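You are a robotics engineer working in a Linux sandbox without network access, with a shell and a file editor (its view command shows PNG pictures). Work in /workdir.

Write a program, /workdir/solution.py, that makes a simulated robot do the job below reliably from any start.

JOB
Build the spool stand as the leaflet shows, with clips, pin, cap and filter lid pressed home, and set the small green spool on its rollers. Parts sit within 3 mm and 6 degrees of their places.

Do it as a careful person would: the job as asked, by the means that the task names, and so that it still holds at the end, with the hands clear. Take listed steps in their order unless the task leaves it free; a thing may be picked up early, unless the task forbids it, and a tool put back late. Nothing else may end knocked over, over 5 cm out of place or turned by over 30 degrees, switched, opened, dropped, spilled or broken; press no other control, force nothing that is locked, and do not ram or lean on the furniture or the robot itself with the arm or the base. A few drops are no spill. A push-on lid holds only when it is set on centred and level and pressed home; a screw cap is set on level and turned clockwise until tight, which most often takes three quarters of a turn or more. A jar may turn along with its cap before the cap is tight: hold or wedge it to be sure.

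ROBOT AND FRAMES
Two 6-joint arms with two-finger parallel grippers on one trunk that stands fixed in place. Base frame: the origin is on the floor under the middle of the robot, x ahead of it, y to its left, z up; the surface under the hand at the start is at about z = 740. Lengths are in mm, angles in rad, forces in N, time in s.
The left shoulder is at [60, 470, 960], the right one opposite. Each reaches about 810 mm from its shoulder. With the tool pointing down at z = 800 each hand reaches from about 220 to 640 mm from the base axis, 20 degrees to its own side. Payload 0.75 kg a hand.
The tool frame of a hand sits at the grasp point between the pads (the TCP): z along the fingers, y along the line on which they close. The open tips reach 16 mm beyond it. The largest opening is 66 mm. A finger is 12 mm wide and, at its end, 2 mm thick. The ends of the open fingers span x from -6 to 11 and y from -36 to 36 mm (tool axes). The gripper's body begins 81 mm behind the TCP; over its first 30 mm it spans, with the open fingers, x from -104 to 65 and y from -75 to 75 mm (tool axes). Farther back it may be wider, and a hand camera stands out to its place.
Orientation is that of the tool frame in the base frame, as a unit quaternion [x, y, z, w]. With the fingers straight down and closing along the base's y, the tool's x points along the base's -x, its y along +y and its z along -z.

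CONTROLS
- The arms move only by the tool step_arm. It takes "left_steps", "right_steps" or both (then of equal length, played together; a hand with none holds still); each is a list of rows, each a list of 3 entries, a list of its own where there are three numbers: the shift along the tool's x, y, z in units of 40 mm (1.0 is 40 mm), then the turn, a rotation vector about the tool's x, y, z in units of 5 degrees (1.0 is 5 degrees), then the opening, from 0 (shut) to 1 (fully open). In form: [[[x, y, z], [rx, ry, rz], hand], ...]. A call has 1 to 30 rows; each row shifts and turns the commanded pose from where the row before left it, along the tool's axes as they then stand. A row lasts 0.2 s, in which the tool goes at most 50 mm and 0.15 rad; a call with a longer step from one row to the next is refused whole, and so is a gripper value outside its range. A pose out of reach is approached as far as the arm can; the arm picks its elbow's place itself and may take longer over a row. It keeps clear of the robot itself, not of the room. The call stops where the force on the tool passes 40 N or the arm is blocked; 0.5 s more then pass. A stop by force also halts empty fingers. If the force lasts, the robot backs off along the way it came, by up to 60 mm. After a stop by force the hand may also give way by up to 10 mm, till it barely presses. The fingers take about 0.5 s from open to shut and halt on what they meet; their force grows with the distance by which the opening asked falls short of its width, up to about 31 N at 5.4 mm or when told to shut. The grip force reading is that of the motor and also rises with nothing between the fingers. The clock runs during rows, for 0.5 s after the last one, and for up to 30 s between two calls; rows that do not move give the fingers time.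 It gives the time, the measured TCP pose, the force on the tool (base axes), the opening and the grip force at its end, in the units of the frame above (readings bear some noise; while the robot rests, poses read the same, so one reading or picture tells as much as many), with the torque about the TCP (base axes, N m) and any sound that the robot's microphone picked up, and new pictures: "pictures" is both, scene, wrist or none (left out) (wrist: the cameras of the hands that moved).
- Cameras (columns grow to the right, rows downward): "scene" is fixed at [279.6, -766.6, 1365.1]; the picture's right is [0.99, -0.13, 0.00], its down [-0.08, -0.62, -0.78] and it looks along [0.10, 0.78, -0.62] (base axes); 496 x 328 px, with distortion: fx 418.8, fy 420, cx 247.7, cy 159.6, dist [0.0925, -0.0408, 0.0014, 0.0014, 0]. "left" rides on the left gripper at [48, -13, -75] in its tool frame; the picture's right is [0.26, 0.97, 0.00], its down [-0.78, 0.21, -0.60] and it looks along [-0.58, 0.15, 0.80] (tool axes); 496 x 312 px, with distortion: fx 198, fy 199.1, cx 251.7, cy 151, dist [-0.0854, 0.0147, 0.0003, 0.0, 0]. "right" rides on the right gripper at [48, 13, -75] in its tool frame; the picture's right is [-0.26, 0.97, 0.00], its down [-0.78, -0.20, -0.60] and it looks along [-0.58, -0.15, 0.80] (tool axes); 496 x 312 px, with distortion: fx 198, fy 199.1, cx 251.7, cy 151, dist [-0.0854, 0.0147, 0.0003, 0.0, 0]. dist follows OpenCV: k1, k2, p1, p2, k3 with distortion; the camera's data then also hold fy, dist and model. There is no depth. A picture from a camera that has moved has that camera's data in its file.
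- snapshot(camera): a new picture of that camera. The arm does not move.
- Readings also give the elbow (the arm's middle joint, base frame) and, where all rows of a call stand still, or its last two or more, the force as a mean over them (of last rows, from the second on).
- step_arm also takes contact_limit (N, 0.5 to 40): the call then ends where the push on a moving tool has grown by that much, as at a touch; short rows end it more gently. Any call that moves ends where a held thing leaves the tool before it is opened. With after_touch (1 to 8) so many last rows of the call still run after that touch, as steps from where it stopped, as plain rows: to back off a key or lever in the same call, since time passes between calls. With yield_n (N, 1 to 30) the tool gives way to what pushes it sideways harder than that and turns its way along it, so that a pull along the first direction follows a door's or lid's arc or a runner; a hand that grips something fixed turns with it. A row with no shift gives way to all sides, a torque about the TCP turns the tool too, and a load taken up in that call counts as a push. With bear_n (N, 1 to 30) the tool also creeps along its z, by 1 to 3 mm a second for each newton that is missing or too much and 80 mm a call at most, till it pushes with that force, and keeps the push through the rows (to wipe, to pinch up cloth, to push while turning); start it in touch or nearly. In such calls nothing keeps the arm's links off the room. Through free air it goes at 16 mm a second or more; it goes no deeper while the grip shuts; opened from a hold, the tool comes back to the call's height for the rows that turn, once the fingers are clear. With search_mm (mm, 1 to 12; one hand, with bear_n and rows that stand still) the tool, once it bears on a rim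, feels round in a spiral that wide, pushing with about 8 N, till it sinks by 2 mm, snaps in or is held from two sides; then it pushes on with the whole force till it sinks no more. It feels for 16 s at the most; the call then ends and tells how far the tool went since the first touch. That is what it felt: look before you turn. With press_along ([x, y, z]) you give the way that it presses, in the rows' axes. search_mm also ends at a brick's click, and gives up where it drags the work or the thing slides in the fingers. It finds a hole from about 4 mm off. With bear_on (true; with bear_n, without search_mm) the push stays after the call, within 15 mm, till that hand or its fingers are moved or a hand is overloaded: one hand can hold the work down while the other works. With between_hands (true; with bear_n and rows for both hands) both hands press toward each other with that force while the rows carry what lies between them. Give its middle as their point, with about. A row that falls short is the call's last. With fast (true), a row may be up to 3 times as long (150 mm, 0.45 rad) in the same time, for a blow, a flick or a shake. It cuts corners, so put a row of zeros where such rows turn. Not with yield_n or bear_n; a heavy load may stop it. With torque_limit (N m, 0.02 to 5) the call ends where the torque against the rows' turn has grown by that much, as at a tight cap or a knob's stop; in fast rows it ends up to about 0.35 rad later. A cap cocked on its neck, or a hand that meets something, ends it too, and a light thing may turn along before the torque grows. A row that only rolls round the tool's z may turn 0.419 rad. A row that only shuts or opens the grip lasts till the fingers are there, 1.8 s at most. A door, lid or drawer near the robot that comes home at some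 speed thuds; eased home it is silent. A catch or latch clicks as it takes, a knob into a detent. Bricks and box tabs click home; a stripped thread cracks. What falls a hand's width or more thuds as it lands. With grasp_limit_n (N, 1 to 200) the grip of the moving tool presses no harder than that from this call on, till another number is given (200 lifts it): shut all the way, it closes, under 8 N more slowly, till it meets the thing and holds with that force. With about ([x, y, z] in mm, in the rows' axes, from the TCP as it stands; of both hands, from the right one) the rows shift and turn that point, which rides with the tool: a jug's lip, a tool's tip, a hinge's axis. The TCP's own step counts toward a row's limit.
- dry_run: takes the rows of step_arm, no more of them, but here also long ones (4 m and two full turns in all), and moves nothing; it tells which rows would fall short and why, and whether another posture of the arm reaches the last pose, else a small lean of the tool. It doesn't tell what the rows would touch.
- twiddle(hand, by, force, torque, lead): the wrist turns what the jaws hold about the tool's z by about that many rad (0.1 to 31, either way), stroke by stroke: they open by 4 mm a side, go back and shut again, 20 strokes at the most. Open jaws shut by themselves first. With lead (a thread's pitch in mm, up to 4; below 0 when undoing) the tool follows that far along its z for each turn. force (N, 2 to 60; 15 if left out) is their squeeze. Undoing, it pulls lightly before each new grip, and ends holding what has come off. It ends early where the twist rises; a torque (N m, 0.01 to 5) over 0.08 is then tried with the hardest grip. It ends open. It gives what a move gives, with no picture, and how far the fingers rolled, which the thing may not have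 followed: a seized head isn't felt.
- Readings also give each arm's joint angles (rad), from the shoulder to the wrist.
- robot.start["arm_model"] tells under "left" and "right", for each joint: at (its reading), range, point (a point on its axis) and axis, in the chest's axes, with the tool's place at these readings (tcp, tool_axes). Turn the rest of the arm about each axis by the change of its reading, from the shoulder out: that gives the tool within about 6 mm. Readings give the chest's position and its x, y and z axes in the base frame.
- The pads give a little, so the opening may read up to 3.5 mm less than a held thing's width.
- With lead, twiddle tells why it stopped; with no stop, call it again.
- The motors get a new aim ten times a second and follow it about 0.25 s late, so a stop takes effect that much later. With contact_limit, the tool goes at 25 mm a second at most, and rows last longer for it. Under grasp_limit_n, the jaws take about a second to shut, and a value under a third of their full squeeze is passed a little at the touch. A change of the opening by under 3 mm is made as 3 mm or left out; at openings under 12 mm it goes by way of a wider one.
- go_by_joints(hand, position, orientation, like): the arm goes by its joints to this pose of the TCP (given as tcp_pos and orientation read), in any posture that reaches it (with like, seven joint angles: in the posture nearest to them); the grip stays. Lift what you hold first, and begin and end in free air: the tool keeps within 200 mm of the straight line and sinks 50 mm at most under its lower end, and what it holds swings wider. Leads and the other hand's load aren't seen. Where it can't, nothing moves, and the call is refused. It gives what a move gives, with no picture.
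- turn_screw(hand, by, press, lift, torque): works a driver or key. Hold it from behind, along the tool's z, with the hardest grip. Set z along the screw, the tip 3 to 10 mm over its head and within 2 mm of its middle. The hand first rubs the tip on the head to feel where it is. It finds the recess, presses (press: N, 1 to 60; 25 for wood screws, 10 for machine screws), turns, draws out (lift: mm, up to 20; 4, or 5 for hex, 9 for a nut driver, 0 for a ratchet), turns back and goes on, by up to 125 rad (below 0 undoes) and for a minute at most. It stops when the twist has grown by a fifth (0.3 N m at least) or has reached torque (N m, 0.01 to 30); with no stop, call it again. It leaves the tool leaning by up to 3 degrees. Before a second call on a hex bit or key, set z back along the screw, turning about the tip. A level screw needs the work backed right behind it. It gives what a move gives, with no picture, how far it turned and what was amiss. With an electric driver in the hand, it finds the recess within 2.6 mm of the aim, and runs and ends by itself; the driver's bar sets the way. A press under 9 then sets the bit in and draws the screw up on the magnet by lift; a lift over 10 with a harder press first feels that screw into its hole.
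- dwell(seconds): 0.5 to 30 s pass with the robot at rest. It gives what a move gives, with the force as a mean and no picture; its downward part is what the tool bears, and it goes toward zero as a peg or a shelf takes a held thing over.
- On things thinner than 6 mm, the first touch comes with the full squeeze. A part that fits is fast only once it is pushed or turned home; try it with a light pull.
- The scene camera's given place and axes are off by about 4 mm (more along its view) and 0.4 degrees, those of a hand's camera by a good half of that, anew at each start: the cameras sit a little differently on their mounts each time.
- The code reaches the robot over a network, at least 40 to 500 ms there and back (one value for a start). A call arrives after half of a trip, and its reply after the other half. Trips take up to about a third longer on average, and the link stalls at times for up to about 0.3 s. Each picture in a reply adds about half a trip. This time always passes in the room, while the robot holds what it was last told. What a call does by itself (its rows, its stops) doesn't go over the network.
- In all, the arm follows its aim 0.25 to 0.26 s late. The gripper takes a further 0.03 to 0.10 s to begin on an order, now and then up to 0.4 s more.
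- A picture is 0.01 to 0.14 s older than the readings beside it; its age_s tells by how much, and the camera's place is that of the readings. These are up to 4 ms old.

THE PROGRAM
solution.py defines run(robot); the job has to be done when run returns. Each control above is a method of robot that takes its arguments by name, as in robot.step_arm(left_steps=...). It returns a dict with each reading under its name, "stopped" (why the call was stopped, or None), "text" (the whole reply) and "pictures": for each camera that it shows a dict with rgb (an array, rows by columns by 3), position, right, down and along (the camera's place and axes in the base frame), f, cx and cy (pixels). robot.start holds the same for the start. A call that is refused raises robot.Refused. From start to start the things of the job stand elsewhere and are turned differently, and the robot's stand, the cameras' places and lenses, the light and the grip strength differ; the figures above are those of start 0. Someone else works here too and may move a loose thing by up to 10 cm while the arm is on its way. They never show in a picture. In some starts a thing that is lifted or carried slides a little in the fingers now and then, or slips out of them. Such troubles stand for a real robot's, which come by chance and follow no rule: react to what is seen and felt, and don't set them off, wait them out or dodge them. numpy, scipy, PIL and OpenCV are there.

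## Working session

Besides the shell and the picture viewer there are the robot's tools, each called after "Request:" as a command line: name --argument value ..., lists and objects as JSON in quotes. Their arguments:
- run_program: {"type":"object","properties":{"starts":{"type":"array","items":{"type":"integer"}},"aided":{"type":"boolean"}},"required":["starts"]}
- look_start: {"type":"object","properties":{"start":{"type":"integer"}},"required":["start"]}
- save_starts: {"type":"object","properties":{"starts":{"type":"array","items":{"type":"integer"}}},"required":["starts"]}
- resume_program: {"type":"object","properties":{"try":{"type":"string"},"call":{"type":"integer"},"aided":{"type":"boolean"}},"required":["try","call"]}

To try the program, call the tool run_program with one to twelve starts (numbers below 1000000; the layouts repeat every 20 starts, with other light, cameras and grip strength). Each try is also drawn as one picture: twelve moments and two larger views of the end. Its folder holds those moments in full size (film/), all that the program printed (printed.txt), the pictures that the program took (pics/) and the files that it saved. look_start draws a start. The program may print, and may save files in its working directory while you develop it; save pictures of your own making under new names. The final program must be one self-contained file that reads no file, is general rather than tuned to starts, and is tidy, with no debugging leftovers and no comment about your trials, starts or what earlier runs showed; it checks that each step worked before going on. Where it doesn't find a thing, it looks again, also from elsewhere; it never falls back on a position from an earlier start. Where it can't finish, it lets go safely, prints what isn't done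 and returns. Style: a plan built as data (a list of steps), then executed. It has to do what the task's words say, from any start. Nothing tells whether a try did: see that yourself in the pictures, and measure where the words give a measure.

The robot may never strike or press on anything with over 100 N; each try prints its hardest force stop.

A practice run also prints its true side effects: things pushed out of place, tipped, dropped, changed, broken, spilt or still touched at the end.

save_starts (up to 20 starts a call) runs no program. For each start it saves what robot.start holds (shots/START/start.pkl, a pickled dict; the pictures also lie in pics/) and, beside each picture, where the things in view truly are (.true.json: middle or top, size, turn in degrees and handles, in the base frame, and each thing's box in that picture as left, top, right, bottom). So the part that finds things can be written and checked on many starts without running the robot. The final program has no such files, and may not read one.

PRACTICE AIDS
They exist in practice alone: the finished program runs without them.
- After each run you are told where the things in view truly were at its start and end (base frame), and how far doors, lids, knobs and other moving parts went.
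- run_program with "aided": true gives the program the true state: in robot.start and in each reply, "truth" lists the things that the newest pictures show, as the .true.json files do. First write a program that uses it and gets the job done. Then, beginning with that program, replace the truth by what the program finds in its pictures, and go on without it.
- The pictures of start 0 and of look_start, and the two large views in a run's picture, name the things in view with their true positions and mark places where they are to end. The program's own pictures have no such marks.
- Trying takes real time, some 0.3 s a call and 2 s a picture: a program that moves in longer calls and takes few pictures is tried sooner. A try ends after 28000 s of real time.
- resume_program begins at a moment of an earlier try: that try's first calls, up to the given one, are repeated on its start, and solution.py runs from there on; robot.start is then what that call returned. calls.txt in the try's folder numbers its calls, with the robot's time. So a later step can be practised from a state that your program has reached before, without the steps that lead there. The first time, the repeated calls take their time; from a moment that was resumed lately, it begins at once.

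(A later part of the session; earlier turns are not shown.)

View /workdir/tmp/a.png

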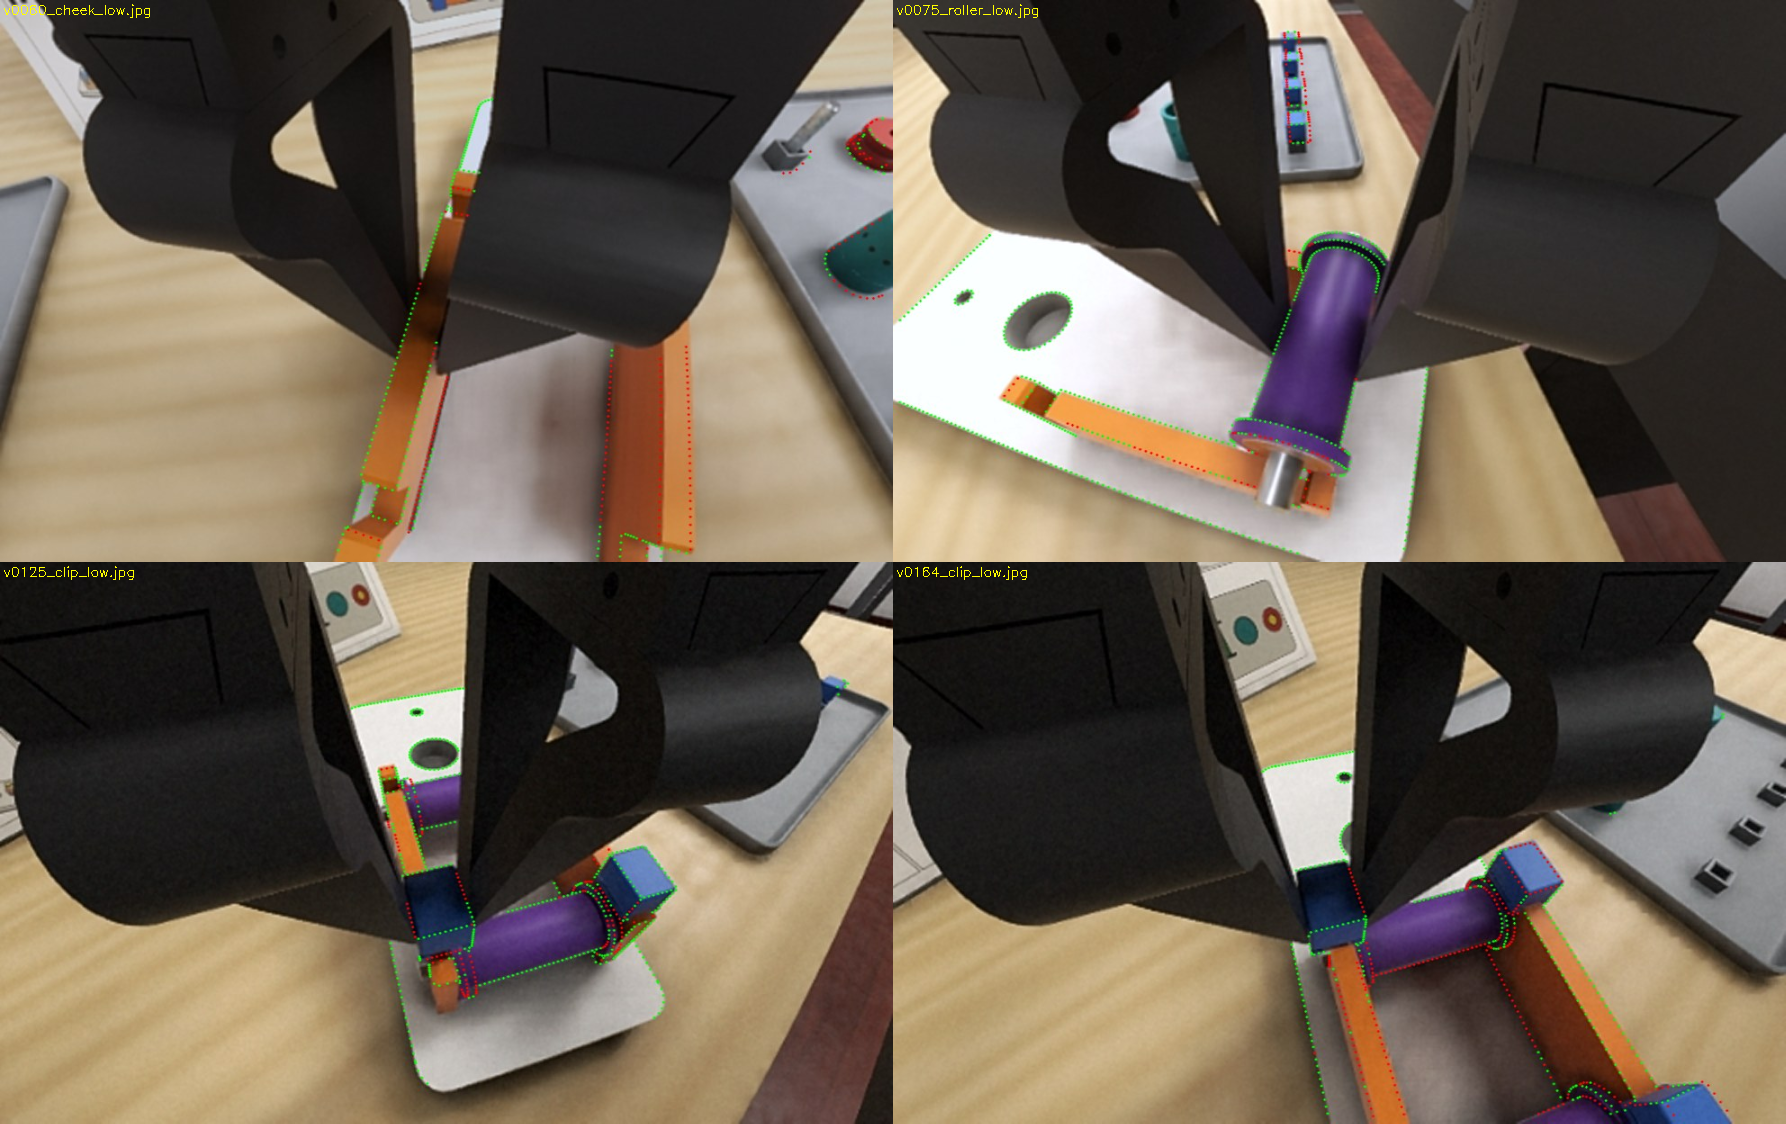

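```bash
cd /workdir && ls && wc -l src/* dev/* && cat build.sh && cat src/a_head.py src/b_colour.py src/c_solid.py src/d_shapes.py
```

```text
build.sh
dev
dev_base.py
dev_draw.py
dev_kin.py
dev_plot.py
dev_vis.py
old
pics
runs
shots
solution.py
src
start0
tmp
tools_montage.py
   78 src/a_head.py
   32 src/b_colour.py
  162 src/c_solid.py
   49 src/d_shapes.py
  202 src/e_view.py
   54 src/f_arm.py
  113 src/g_belief.py
  156 src/h_hand.py
  182 src/i_sight.py
   62 src/j_ground.py
  305 src/k_shop.py
   45 dev/e1.py
   35 dev/e2.py
   46 dev/e3.py
   24 dev/e4.py
   28 dev/e5.py
   24 dev/e6.py
   59 dev/e7.py
  133 dev/harness.py
 1789 total
#!/bin/bash
# build.sh experiment.py : library + harness + experiment -> solution.py
cd /workdir && cat src/[a-y]*.py dev/harness.py "$1" > solution.py && python3 -c "import ast;ast.parse(open('solution.py').read())" && wc -l solution.py
"""Builds the spool stand with two arms, guided by the hand cameras.

Lengths are in mm, angles in rad unless a name says degrees; poses are 4x4 matrices.
"""
from dataclasses import dataclass

import cv2
import numpy as np
from scipy import ndimage, sparse
from scipy.sparse.csgraph import dijkstra
from scipy.spatial import ConvexHull
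from scipy.spatial.transform import Rotation

# ---------------------------------------------------------------- poses

DEG = np.pi / 180
X, Y, Z = np.eye(3)


def pose(position=(0, 0, 0), turn=(0, 0, 0)):
    """A pose from a position and a rotation vector or matrix."""
    turn = np.asarray(turn, float)
    T = np.eye(4)
    T[:3, :3] = turn if turn.ndim == 2 else cv2.Rodrigues(turn)[0]
    T[:3, 3] = position
    return T


def shift(x=0.0, y=0.0, z=0.0):
    return pose((x, y, z))


def spin(axis, angle):
    return pose(turn=np.asarray(axis, float) * angle)


def inverse(T):
    return pose(-T[:3, :3].T @ T[:3, 3], T[:3, :3].T)


def carry(T, points):
    return np.asarray(points, float) @ T[:3, :3].T + T[:3, 3]


def rotvec(T):
    return Rotation.from_matrix(T[:3, :3]).as_rotvec()


def gap(A, B):
    """Shift and turn, in the outer axes, that take pose A to pose B."""
    return np.r_[B[:3, 3] - A[:3, 3], rotvec(B[:3, :3] @ A[:3, :3].T)]


def nudge(T, step):
    """Pose T shifted and turned about its own origin, in the outer axes."""
    return pose(T[:3, 3] + step[:3], pose(turn=step[3:])[:3, :3] @ T[:3, :3])


def heading(T):
    return np.arctan2(T[1, 0], T[0, 0])


def flat(x, y, z, yaw=0.0):
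    return pose((x, y, z), Z * yaw)


def wrap(angle, period=2 * np.pi):
    return (angle + period / 2) % period - period / 2


def skew(v):
    return np.cross(np.eye(3), v)


def unit(v):
    return v / np.maximum(np.linalg.norm(v, axis=-1, keepdims=True), 1e-12)


# ---------------------------------------------------------------- colours

COLOURS = {
    "black": (0.10, 0.10, 0.10), "grey": (0.48, 0.49, 0.51), "white": (0.9, 0.9, 0.9), "steel": (0.5, 0.5, 0.5),
    "wood": (0.72, 0.62, 0.45), "orange": (0.60, 0.31, 0.15), "red": (0.66, 0.20, 0.19),
    "purple": (0.29, 0.17, 0.44), "blue": (0.21, 0.37, 0.66), "teal": (0.20, 0.53, 0.56),
    "yellow": (0.72, 0.64, 0.21), "green": (0.19, 0.46, 0.22),
}
COLOUR = {name: index for index, name in enumerate(COLOURS)}
PALETTE = np.array(list(COLOURS.values()))
GAMMA = 2.2


def wood_colour(rgb):
    """The table's colour in a picture, or None where too little of it shows."""
    hue, saturation, value = cv2.split(cv2.cvtColor(rgb, cv2.COLOR_RGB2HSV))
    wooden = (hue > 24) & (hue < 75) & (saturation > 0.25) & (saturation < 0.62) & (value > 0.3)
    return np.median(rgb[wooden], 0) if wooden.mean() > 0.03 else None


def name_colours(rgb):
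    """The index of the nearest colour for each pixel of a balanced picture."""
    smooth = cv2.GaussianBlur(rgb, (0, 0), 0.8)
    labels = (unit(smooth) @ unit(PALETTE).T).argmax(-1)
    value = smooth.max(-1)
    plain = (labels <= COLOUR["steel"]) | (value < np.where(labels == COLOUR["wood"], 0.42, 0.1))
    around = cv2.medianBlur(np.uint8(np.minimum(value, 0.55) * 255), 45) / 255
    dark = value < np.maximum(0.25, 0.75 * around)
    shade = np.select([dark, value < 0.66], [COLOUR["black"], COLOUR["grey"]], COLOUR["white"])
    return np.where(plain, shade, labels).astype(np.uint8)


# ---------------------------------------------------------------- solids


@dataclass
class Solid:
    """A box or a cylinder (along its own z), possibly cut out of its shape."""
    round: bool
    at: np.ndarray
    half: np.ndarray
    colour: str = None
    cut: bool = False
    edges: str = "all"

    @property
    def corners(self):
        return carry(self.at, (np.indices((2, 2, 2)).reshape(3, -1).T * 2 - 1) * self.half)

    def distance(self, points):
        """How far points (shape axes) lie outside; negative within."""
        local = np.abs(carry(inverse(self.at), points))
        if self.round:
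            local = np.c_[np.hypot(local[:, 0], local[:, 1]), 0 * local[:, 0], local[:, 2]]
        beyond = local - self.half
        return np.linalg.norm(np.maximum(beyond, 0), axis=1) + np.minimum(beyond.max(1), 0)

    def span(self, origin, rays):
        """Where rays enter and leave, and the normals there (shape axes)."""
        R = self.at[:3, :3]
        o, d = (origin - self.at[:3, 3]) @ R, rays @ R
        d = np.where(np.abs(d) < 1e-9, 1e-9, d)
        near, far = (-np.sign(d) * self.half - o) / d, (np.sign(d) * self.half - o) / d
        if self.round:
            a, b = d[:, 0] ** 2 + d[:, 1] ** 2, d[:, :2] @ o[:2]
            root = b * b - a * (o[:2] @ o[:2] - self.half[0] ** 2)
            root = np.where(root > 0, np.sqrt(np.abs(root)), -1e6)
            near[:, :2], far[:, :2] = ((-b - root) / a)[:, None], ((-b + root) / a)[:, None]
        ends = []
        for t, axis, sign in ((near.max(1), near.argmax(1), -1), (far.min(1), far.argmin(1), 1)):
            normal = np.eye(3)[axis] * np.sign(d) * sign
            if self.round:
                normal = np.where(axis[:, None] < 2, unit((o + d * t[:, None]) * (1, 1, 0)), normal)
            ends += [t, normal @ R.T]
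        return ends

    def outline(self, eye, spacing):
        """Points and tangents (shape axes) on the edges and, seen from eye, on the limbs."""
        points, tangents = [], []
        levels = (1,) if self.edges == "top" else (1, -1)
        if self.round:
            a = strokes(2 * np.pi * self.half[0], spacing) * np.pi
            for level in levels:
                points.append(np.c_[np.cos(a), np.sin(a), np.full(len(a), level)])
                tangents.append(np.c_[-np.sin(a), np.cos(a), 0 * a])
            o = carry(inverse(self.at), eye)
            ratio = self.half[0] / max(np.hypot(o[0], o[1]), 1e-6)
            if ratio < 1 and self.edges == "all" and not self.cut:
                s = strokes(2 * self.half[2], spacing)
                for a in np.arctan2(o[1], o[0]) + np.array([1, -1]) * np.arccos(ratio):
                    points.append(np.c_[np.full(len(s), np.cos(a)), np.full(len(s), np.sin(a)), s])
                    tangents.append(np.tile(Z, (len(s), 1)))
        else:
            for axis in range(3 if self.edges == "all" else 2):
                s = strokes(2 * self.half[axis], spacing)
                for u in (1, -1):
                    for v in levels:
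                        points.append(np.insert(np.tile([u, v], (len(s), 1)).astype(float), axis, s, 1))
                        tangents.append(np.tile(np.eye(3)[axis], (len(s), 1)))
        return carry(self.at, np.vstack(points) * self.half), np.vstack(tangents) @ self.at[:3, :3].T


class Hull:
    """The convex solid that wraps some points."""
    cut, edges, colour = False, "all", None

    def __init__(self, points):
        hull = ConvexHull(points)
        self.corners, self.planes = hull.points, hull.equations
        self.ridges = [self.corners[np.delete(hull.simplices[a], k)]
                       for a, beside in enumerate(hull.neighbors) for k, b in enumerate(beside)
                       if a < b and self.planes[a, :3] @ self.planes[b, :3] < 0.99]

    def span(self, origin, rays):
        towards = rays @ self.planes[:, :3].T
        t = -(self.planes[:, :3] @ origin + self.planes[:, 3]) / np.where(np.abs(towards) < 1e-9, 1e-9, towards)
        near, far = np.where(towards < 0, t, -1e9), np.where(towards < 0, 1e9, t)
        return near.max(1), self.planes[near.argmax(1), :3], far.min(1), self.planes[far.argmin(1), :3]

    def outline(self, eye, spacing):
        points = [a + (b - a) * (strokes(np.linalg.norm(b - a), spacing)[:, None] + 1) / 2 for a, b in self.ridges]
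        return np.vstack(points), np.repeat([unit(b - a) for a, b in self.ridges], list(map(len, points)), 0)


def strokes(length, spacing):
    """Evenly spaced places between -1 and 1 along a line of this length."""
    count = max(2, int(length / spacing))
    return (np.arange(count) + 0.5) / count * 2 - 1


def box(x, y, z, **more):
    """A box from its extents along the three axes."""
    extent = np.array([x, y, z], float)
    return Solid(False, pose(extent.mean(1)), np.diff(extent)[:, 0] / 2, **more)


def post(diameter, z, x=0.0, y=0.0, **more):
    """An upright cylinder."""
    return Solid(True, shift(x, y, np.mean(z)), np.array([diameter, diameter, z[1] - z[0]]) / 2, **more)


def shaft(diameter, y, **more):
    """A cylinder along y."""
    at = shift(y=np.mean(y)) @ spin(X, -np.pi / 2)
    return Solid(True, at, np.array([diameter, diameter, y[1] - y[0]]) / 2, **more)


def both(half):
    return -half, half


@dataclass
class Shape:
    colour: str
    solids: list

    def __post_init__(self):
        self.corners = np.vstack([solid.corners for solid in self.solids])
        self.low, self.high = self.corners.min(0), self.corners.max(0)
        self.middle, self.radius = (self.low + self.high) / 2, np.linalg.norm(self.high - self.low) / 2
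        for solid in self.solids:
            solid.colour = solid.colour or self.colour

    def hit(self, origin, rays):
        """Distance, normal and colour index where each ray first meets the shape."""
        depth, normal, colour = np.full(len(rays), np.inf), np.zeros_like(rays), np.zeros(len(rays), int)
        cuts = [s.span(origin, rays) for s in self.solids if s.cut]
        for solid in self.solids:
            if solid.cut:
                continue
            t, n, leave, _ = solid.span(origin, rays)
            for start, _, end, wall in cuts:
                within = (start <= t + 1e-3) & (t < end)
                t, n = np.where(within, end, t), np.where(within[:, None], -wall, n)
            first = (t < leave - 1e-3) & (t > 0) & (t < depth)
            depth[first], normal[first], colour[first] = t[first], n[first], COLOUR[solid.colour]
        return depth, normal, colour


def cast(placed, rays):
    """First hit of camera rays on (shape, pose in the camera's frame) pairs."""
    depth, normal = np.full(len(rays), np.inf), np.zeros_like(rays)
    owner, colour = np.full(len(rays), -1), np.full(len(rays), COLOUR["grey"])
    for index, (shape, T) in enumerate(placed):
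        centre = carry(T, shape.middle)
        close = np.flatnonzero(centre @ centre - (rays @ centre) ** 2 < shape.radius ** 2)
        if len(close):
            t, n, c = shape.hit(inverse(T)[:3, 3], rays[close] @ T[:3, :3])
            first = t < depth[close]
            at = close[first]
            depth[at], normal[at], owner[at], colour[at] = t[first], n[first] @ T[:3, :3].T, index, c[first]
    return depth, normal, owner, colour


# ---------------------------------------------------------------- the parts

TABLE_Z, TRAY_Z, DECK_Z = 740.0, 744.0, 760.0
CRADLE_X, SLOT_Y, POT_X, PIN_X, NOTCH_X = -47.5, 34.0, 51.5, 100.5, 38.0
FINGER_TIP = np.array([[10.4, -0.1, 15.3], [0.4, -0.1, 15.3], [10.4, 1.7, 15.3], [0.4, 1.7, 15.3]])
FINGER_WAIST = np.array([[23.5, 5.7, -44], [-21.1, 5.9, -44], [21.8, 28.6, -44], [-10, 20, -44]])
FINGER_ROOT = np.array([[x, y, z] for x, z in ((24, -43), (29, -47), (28.5, -52), (17.5, -72), (-3, -72), (-21, -55), (-20, -43))
                        for y in (8 + x / 7.5, 27.2)])


def rounded_plate(x, y, z, corner, **more):
    posts = [post(2 * corner, z, u * (x - corner), v * (y - corner), **more) for u in (1, -1) for v in (1, -1)]
    return [box(both(x), both(y - corner), z, **more), box(both(x - corner), both(y), z, **more)] + posts


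def make_shapes():
    """Wheels have their origin on their axis, the base on its top face, the others in the middle of their foot."""
    hole = dict(cut=True, edges="top")
    neck = (FINGER_TIP + FINGER_WAIST) / 2
    fingers = {(name, side): Shape("black", [Hull(np.vstack(ends) * (1, side, 1))])
               for name, ends in (("tip", (FINGER_TIP, neck)), ("blade", (neck, FINGER_WAIST))) for side in (1, -1)}
    return {
        **fingers,
        "base": Shape("white", rounded_plate(122.5, 50, (-20, 0), 10.5, edges="top") + [
            box((CRADLE_X - 50, CRADLE_X + 50), (y - 4.2, y + 4.2), (-14, 0), **hole) for y in both(SLOT_Y)] + [
            post(31, (-14, 0), POT_X, **hole), post(8.6, (-14, 0), PIN_X, **hole)]),
        "cheek": Shape("orange", [box(both(49.5), both(3.8), (0, 52))] + [
            box((x - 4.4, x + 4.4), both(3.8), (30.7, 52), cut=True) for x in both(NOTCH_X)]),
        "roller": Shape("purple", [shaft(22, both(25.5)), shaft(28, (25.5, 28.5)), shaft(28, (-28.5, -25.5)),
                                   shaft(8, both(40), colour="steel", edges="none")]),
        "clip": Shape("blue", [box(both(8.8), both(7), (10, 24)), box(both(4.2), both(3.6), (0, 10), edges="none")]),
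        "pot": Shape("teal", [post(30, (0, 34)), post(24, (3, 34), **hole)]),
        "wad": Shape("yellow", [post(22, (0, 30))]),
        "lid": Shape("teal", [post(36, (0, 16))]),
        "pin": Shape("steel", [post(8, (0, 40))]),
        "holder": Shape("black", [box(both(7), both(7), (0, 14)), post(8, (14, 40), colour="steel", edges="none")]),
        "pulley": Shape("red", [post(32, (0, 3.6)), post(26, (3.6, 10.4)), post(32, (10.4, 14)),
                                post(9, (0, 14), **hole)]),
        "cap": Shape("yellow", [post(16, (0, 15))]),
        "spool": Shape("green", [shaft(140, (19.5, 22.5), colour="black"), shaft(140, (-22.5, -19.5), colour="black"),
                                 shaft(128, both(19.5), edges="none")]),
    }


SHAPES = make_shapes()
REST_HEIGHT = {"base": DECK_Z, "roller": TRAY_Z + 14, "spool": TRAY_Z + 70}
SYMMETRY = {"base": 360, "cheek": 180, "roller": 180, "clip": 180, "spool": 180, "holder": 90}
```

```bash
cd /workdir && cat src/e_view.py src/f_arm.py src/g_belief.py
```

```text
# ---------------------------------------------------------------- pictures


class View:
    """One hand camera's picture, balanced so that the table has its known colour."""

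    def __init__(self, picture, cast_colour=None):
        rgb = np.ascontiguousarray(picture["rgb"][..., :3], np.float32) / 255
        wood = wood_colour(rgb)
        self.cast_colour = next(c for c in (cast_colour, wood, COLOURS["wood"]) if c is not None)
        rgb = rgb * np.float32(np.divide(COLOURS["wood"], self.cast_colour))
        if wood is not None:
            rgb *= np.sum(self.cast_colour) / wood.sum()
        self.labels, self.light = name_colours(rgb), rgb ** GAMMA
        self.size = np.array(rgb.shape[1::-1])
        self.focal = np.array([picture["f"], picture.get("fy", picture["f"])], float)
        self.centre = np.array([picture["cx"], picture["cy"]], float)
        self.dist = np.array(picture.get("dist", np.zeros(5)), float)
        axes = np.c_[picture["right"], picture["down"], picture["along"]]
        self.reported = pose(picture["position"], Rotation.from_matrix(axes).as_matrix())
        self.hidden = np.zeros(rgb.shape[:2], np.uint8)

    def bend(self, xy):
        k1, k2, p1, p2, k3 = self.dist
        x, y = xy[..., 0], xy[..., 1]
        r = x * x + y * y
        radial = 1 + r * (k1 + r * (k2 + r * k3))
        return np.stack([x * radial + 2 * p1 * x * y + p2 * (r + 2 * x * x),
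                         y * radial + 2 * p2 * x * y + p1 * (r + 2 * y * y)], -1)

    def project(self, points):
        """Pixels of points given in the camera's frame."""
        xy = np.clip(points[..., :2] / np.maximum(points[..., 2:], 1e-3), -3, 3)
        return self.bend(xy) * self.focal + self.centre

    def rays(self, pixels):
        """Unit rays through pixels, in the camera's frame."""
        goal = (np.asarray(pixels, float) - self.centre) / self.focal
        xy = goal.copy()
        for _ in range(8):
            xy += goal - self.bend(xy)
        return unit(np.concatenate([xy, np.ones_like(xy[..., :1])], -1))

    def hide(self, triangles, margin):
        """Marks the pixels that these triangles (camera's frame) cover."""
        sides = np.roll(triangles, -1, 1) - triangles
        outlines = triangles[:, :, None] + sides[:, :, None] * np.linspace(0, 1, 6, False)[:, None]
        for outline in np.rint(self.project(outlines.reshape(len(triangles), -1, 3))).astype(np.int32):
            cv2.fillPoly(self.hidden, [outline], 1)
            cv2.polylines(self.hidden, [outline], True, 1, 2 * margin + 1)

    def shows(self, pixels, margin=2):
        """Which pixels lie in the picture and are not hidden."""
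        inside = ((pixels >= margin) & (pixels <= self.size - 1 - margin)).all(-1)
        return inside & (self.read(self.hidden, pixels) == 0)

    def read(self, image, pixels):
        at = np.clip(np.rint(pixels).astype(int), 0, self.size - 1)
        return image[at[..., 1], at[..., 0]]

    def sample(self, pixels):
        grid = np.asarray(pixels, np.float32).reshape(len(pixels), -1, 2)
        found = cv2.remap(self.light, grid, None, cv2.INTER_CUBIC, borderMode=cv2.BORDER_REPLICATE)
        return found.reshape(pixels.shape[:-1] + (3,))


@dataclass
class Edges:
    """Model points that should lie on edges in a picture, and how those edges should look."""
    points: np.ndarray
    normals: np.ndarray
    outward: np.ndarray
    filters: np.ndarray = None
    signed: np.ndarray = None
    found: np.ndarray = None
    strength: np.ndarray = None

    def search(self, view, T, reach):
        """Looks up to reach pixels to either side of each model point for its edge in the picture."""
        pixels = view.project(carry(T, self.points))
        steps = np.arange(-reach - 1.5, reach + 1.6, 0.5)
        lines = pixels[:, None] + steps[:, None] * self.normals[:, None]
        aside = self.normals[:, None, ::-1] * (1, -1)
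        colours = sum(view.sample(lines + k * aside) for k in (-1, 0, 1)) / 3
        profile = (colours * self.filters[:, None]).sum(-1)
        slope = (profile[:, 4:] - profile[:, :-4]) + (profile[:, 3:-1] - profile[:, 1:-3])
        slope = np.where(self.signed[:, None], slope, np.abs(slope)) * view.shows(lines[:, 2:-2])
        steps, middle = steps[3:-3], slope[:, 1:-1]
        grain = 0.004 + 0.05 * np.linalg.norm(colours[:, 3:-3], axis=-1)
        clear = np.clip(middle / grain - 1, 0, None) * (middle >= slope[:, :-2]) * (middle > slope[:, 2:])
        best = (np.sqrt(clear) * np.exp(-0.5 * (steps / (0.9 * reach)) ** 2)).argmax(1)
        rows = np.arange(len(best))
        low, top, high = slope[rows, best], slope[rows, best + 1], slope[rows, best + 2]
        offset = steps[best] + 0.25 * (high - low) / np.maximum(2 * top - low - high, 1e-6)
        self.strength = np.minimum(clear[rows, best] / 2.5, 1)
        self.found = pixels + np.clip(offset, -reach - 1, reach + 1)[:, None] * self.normals

    def misses(self, view, T):
        """How far each found edge lies from its model point (pixels), and the slope of that by a twist of T."""
        seen = carry(T, self.points)
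        pixels = view.project(seen)
        slopes = np.stack([((view.project(seen + 0.01 * a) - pixels) * self.normals).sum(1) * 100
                           for a in (X, Y, Z)], 1)
        return ((self.found - pixels) * self.normals).sum(1), np.c_[slopes, np.cross(seen, slopes)]

    def agreement(self, view, T):
        """The share of the model's edges that the picture bears out."""
        return np.mean((np.abs(self.misses(view, T)[0]) < 1.0) & (self.strength > 0.1))


def visible_edges(view, placed, index, spacing=2.5):
    """The edges of placed[index] that the camera sees, given everything else that is placed."""
    shape, T = placed[index]
    step = max(0.7, spacing * np.linalg.norm(carry(T, shape.middle)) / view.focal[0])
    outlines = [solid.outline(inverse(T)[:3, 3], step) for solid in shape.solids if solid.edges != "none"]
    points, tangents = (np.vstack(part) for part in zip(*outlines))
    seen = carry(T, points)
    pixels = view.project(seen)
    way = view.project(seen + 0.1 * tangents @ T[:3, :3].T) - pixels
    normals = unit(way[:, ::-1] * (1, -1))
    keep = (seen[:, 2] > 10) & (np.linalg.norm(way, axis=1) * seen[:, 2] > 0.03 * view.focal[0])
    keep &= view.shows(pixels + 2 * normals) & view.shows(pixels - 2 * normals)
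    points, pixels, normals, reach = points[keep], pixels[keep], normals[keep], np.linalg.norm(seen[keep], axis=1)
    probes = pixels + np.array([-0.1, 0.1, -1.6, 1.6])[:, None, None] * normals
    depth, facing, owner, colour = (found.reshape((4, len(points)) + found.shape[1:])
                                    for found in cast(placed, view.rays(probes.reshape(-1, 2))))
    slack = 1.0 + 0.012 * reach
    own = (owner[:2] == index) & (np.abs(depth[:2] - reach) < slack)
    keep = own.any(0) & (depth[:2].min(0) > reach - slack) & (colour[:2] == colour[2:]).all(0)
    backdrop = view.read(view.labels, pixels + np.array([-5, 5])[:, None, None] * normals) == COLOUR["wood"]
    colour = np.where((owner[:2] < 0) & (backdrop | (shape.colour == "white")), COLOUR["wood"], colour[:2])
    before, after = PALETTE[colour] ** GAMMA
    contrast, brighter = unit(after) - unit(before), (after - before).sum(1)
    tinted = np.linalg.norm(contrast, axis=1) > 0.2
    crease = (facing[0] * facing[1]).sum(1) < 0.6
    keep &= (colour[0] != colour[1]) | ((crease | ~own.all(0)) & (colour[0] != COLOUR["black"]))
    keep &= tinted | (((facing[:2] * facing[2:]).sum(-1) > 0.5) | (owner[:2] != index)).all(0)
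    on_black = (colour == COLOUR["black"]).any(0)
    tinted &= ~on_black
    sign = np.where(on_black | (np.abs(brighter) > 1.0), np.sign(brighter), 0)
    if shape.colour == "white":
        own &= facing[:2] @ T[:3, 2] > 0.9
        keep &= own.any(0)
        sign = np.where(own[1], 1, -1)
    filters = np.where(tinted[:, None], unit(contrast), unit(before + after) * np.where(sign < 0, -1, 1)[:, None])
    outward = own[0].astype(float) - own[1]
    return Edges(*(part[keep] for part in (points, normals, outward, filters, tinted | (sign != 0))))


@dataclass
class Patch:
    """How well a shape's silhouette covers its colour in a picture, once shifted."""
    overlap: float = 0.0
    area: float = 0.0
    share: float = 0.0
    pixel: np.ndarray = None
    point: np.ndarray = None

    def __bool__(self):
        return self.pixel is not None

    @property
    def reach(self):
        """How far its edges may still lie from those in the picture."""
        return 4 + 0.16 * np.sqrt(self.area)


def match_patch(view, placed, index, radius):
    """Slides the silhouette of placed[index] by up to radius pixels onto the pixels of its colour."""
    shape, T = placed[index]
    corners = view.project(carry(T, shape.corners))
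    rim = 3 + 0.05 * min(np.ptp(corners, axis=0).max(), 150)
    low, high = np.maximum(corners.min(0) - rim, -20), np.minimum(corners.max(0) + rim, view.size + 20)
    if (high - low < 4).any() or carry(T, shape.middle)[2] < 20:
        return Patch()
    stride = max(1, int(np.sqrt(np.prod(high - low) / 1500)))
    pad, low = int(radius / stride) + 1, np.rint(low)
    columns, rows = ((high - low) / stride).astype(int) + 1
    wide = low + stride * np.stack(np.meshgrid(np.arange(-pad, columns + pad), np.arange(-pad, rows + pad)), -1)
    pixels = wide[pad:-pad, pad:-pad].reshape(-1, 2)
    rays = view.rays(pixels)
    depth, facing, owner, colour = cast(placed, rays)
    alike = colour == COLOUR[shape.colour]
    own = alike & (owner == index)
    if shape.colour == "white":
        own &= np.abs(carry(inverse(T), rays * np.where(own, depth, 0)[:, None])[:, 2]) < 0.5
    if own.sum() < 6:
        return Patch()
    inner = np.float32(own).reshape(rows, columns)
    ring = cv2.dilate(inner, np.ones((2 * int(rim / stride) + 3,) * 2)) * ~alike.reshape(rows, columns)
    shown, right = view.shows(wide, 0), view.read(view.labels, wide) == COLOUR[shape.colour]
    hits, lacks, strays = (cv2.matchTemplate(np.float32(image), np.float32(mask), cv2.TM_CCORR) for image, mask in (
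        (shown & right, inner), (shown & ~right, inner), (shown & right, ring)))
    shifts = stride * np.stack(np.meshgrid(*[np.arange(-pad, pad + 1)] * 2), -1)
    worth = hits - lacks - strays - 0.1 * np.sqrt(own.sum()) * np.linalg.norm(shifts, axis=-1) / stride
    best = np.unravel_index(worth.argmax(), worth.shape)
    middle = np.flatnonzero(own)[np.linalg.norm(pixels[own] - pixels[own].mean(0), axis=1).argmin()]
    seen = hits[best] + lacks[best]
    return Patch(hits[best] / max(seen + strays[best], 1), seen * stride ** 2, seen / own.sum(),
                 pixels[middle] + shifts[best], carry(inverse(T), rays[middle] * depth[middle]))


# ---------------------------------------------------------------- arm kinematics

UPPER_ARM, ELBOW_BEND, FOREARM, HAND_LENGTH = 305.93, 0.1958, 300.0, 199.8
JOINT_RANGES = np.array([[-3.05, 3.05], [-1.81, 1.22], [0.04, 3.1], [-3.05, 3.05], [0.25, 2.19], [-3.05, 3.05]])
JOINT_SPARE = np.array([0.05, 0.04, 0.5, 0.1, 0.08, 0.15])


def shoulder(side):
    return np.array([60.0, 470.0 if side == "left" else -470.0, 960.0])


def links(side, q):
    """The frames that the six joints turn, and the tool's pose."""
    T, frames = pose(shoulder(side)), []
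    for axis, angle, length in zip((Z, Y, Y, Z, Y, Z), q + (0, ELBOW_BEND, -ELBOW_BEND, 0, 0, 0),
                                   (0, UPPER_ARM, FOREARM, 0, 0, HAND_LENGTH)):
        T = T @ spin(axis, angle)
        frames.append((T[:3, 3], T[:3, :3] @ axis))
        T = T @ shift(z=length)
    return frames, T


def tool_pose(side, q):
    return links(side, q)[1]


def joint_twists(side, q):
    """Shift of the origin and turn, in the base frame, for each joint's turn (one per column)."""
    return np.array([np.r_[np.cross(point, axis), axis] for point, axis in links(side, q)[0]]).T


def joints_for(side, T):
    """Joint angles for a tool pose, with the elbow up; too far a pose gives a straight arm."""
    wrist = T[:3, 3] - T[:3, 2] * HAND_LENGTH - shoulder(side)
    far = min(np.linalg.norm(wrist), UPPER_ARM + FOREARM - 0.01)
    swing, dip = np.arctan2(wrist[1], wrist[0]), np.arctan2(np.hypot(*wrist[:2]), wrist[2])
    upper, fore = (np.arccos(np.clip((a * a + far * far - b * b) / (2 * a * far), -1, 1))
                   for a, b in ((UPPER_ARM, FOREARM), (FOREARM, UPPER_ARM)))
    M = (spin(Z, swing) @ spin(Y, dip + fore))[:3, :3].T @ T[:3, :3]
    return np.array([swing, dip - upper - ELBOW_BEND, upper + fore + ELBOW_BEND, np.arctan2(M[1, 2], M[0, 2]),
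                     np.arccos(np.clip(M[2, 2], -1, 1)), np.arctan2(M[2, 1], -M[2, 0])])


def within_reach(side, T):
    """Whether the arm takes this pose with something to spare at each joint."""
    q = joints_for(side, T)
    return bool(((q > JOINT_RANGES[:, 0] + JOINT_SPARE) & (q < JOINT_RANGES[:, 1] - JOINT_SPARE)).all())


def downward(yaw, lean=0.0):
    """The tool pointing down with its camera looking along yaw, its tips leaning that way."""
    return spin(Z, yaw) @ spin(Y, np.pi - lean)


# ---------------------------------------------------------------- estimates


def spread(shift_mm, turn_degrees):
    """Standard deviations of a pose."""
    return np.r_[np.broadcast_to(shift_mm, 3), np.broadcast_to(turn_degrees, 3) * DEG]


class Belief:
    """One joint Gaussian over the errors of all estimates, six numbers each."""

    def __init__(self):
        self.members, self.cov = [], np.zeros((0, 0))

    def slot(self, member):
        start = 6 * self.members.index(member)
        return slice(start, start + 6)

    def reset(self, member, sigma):
        """Forgets what was known of a member, or takes it in."""
        if member not in self.members:
            self.members.append(member)
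            self.cov = np.pad(self.cov, (0, 6))
        self.fade(member, 0.0)
        self.doubt(member, sigma)

    def fade(self, member, kept):
        self.cov[self.slot(member)] *= kept
        self.cov[:, self.slot(member)] *= kept

    def doubt(self, member, sigma):
        self.cov[self.slot(member), self.slot(member)] += np.diag(np.square(sigma))

    def drop(self, member):
        kept = np.delete(np.arange(len(self.cov)), self.slot(member))
        self.cov = self.cov[np.ix_(kept, kept)]
        self.members.remove(member)

    def hand_over(self, body, carrier):
        """From now on the body moves with another carrier."""
        twists, T = self.twists(body), body.pose
        body.carrier, body.value = carrier, T if carrier is None else inverse(carrier.pose) @ T
        change = np.eye(len(self.cov))
        change[self.slot(body)] = np.linalg.solve(body.twists()[0][1], twists - self.twists(carrier))
        self.cov = change @ self.cov @ change.T

    def correct(self, step):
        for member, part in zip(self.members, step.reshape(-1, 6)):
            member.correct(part)

    def save(self):
        return list(self.members), self.cov.copy(), [member.value for member in self.members]

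    def restore(self, saved):
        self.members, self.cov = list(saved[0]), saved[1].copy()
        for member, value in zip(self.members, saved[2]):
            member.value = value

    def twists(self, thing):
        """The twist of a body or hand in the base frame by each of the estimated numbers."""
        twists = np.zeros((6, len(self.cov)))
        while thing is not None:
            for member, part in thing.twists():
                if member in self.members:
                    twists[:, self.slot(member)] += part
            thing = thing.carrier
        return twists

    def slopes(self, camera, body):
        """The twist of a body in a camera's frame by each of the estimated numbers."""
        return adjoint(inverse(camera.pose)) @ (self.twists(body) - self.twists(camera))


def adjoint(T):
    """Takes twists (shift of the origin, turn) out of the frame that T places."""
    return np.block([[T[:3, :3], skew(T[:3, 3]) @ T[:3, :3]], [np.zeros((3, 3)), T[:3, :3]]])


@dataclass(eq=False)
class Angles:
    """What has to be added to an arm's joint readings."""
    value: np.ndarray

    def correct(self, step):
        self.value = self.value + step


@dataclass(eq=False)
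class Body:
    """A thing with its pose in the frame of what carries it: a hand, another body, or None for the room."""
    kind: object
    value: np.ndarray
    carrier: object = None

    @property
    def pose(self):
        return self.value if self.carrier is None else self.carrier.pose @ self.value

    @property
    def position(self):
        return self.pose[:3, 3]

    @property
    def shape(self):
        return SHAPES[self.kind]

    def correct(self, step):
        self.value = nudge(self.value, step)

    def twists(self):
        return [(self, adjoint(self.pose @ pose(turn=self.value[:3, :3].T)))]
```

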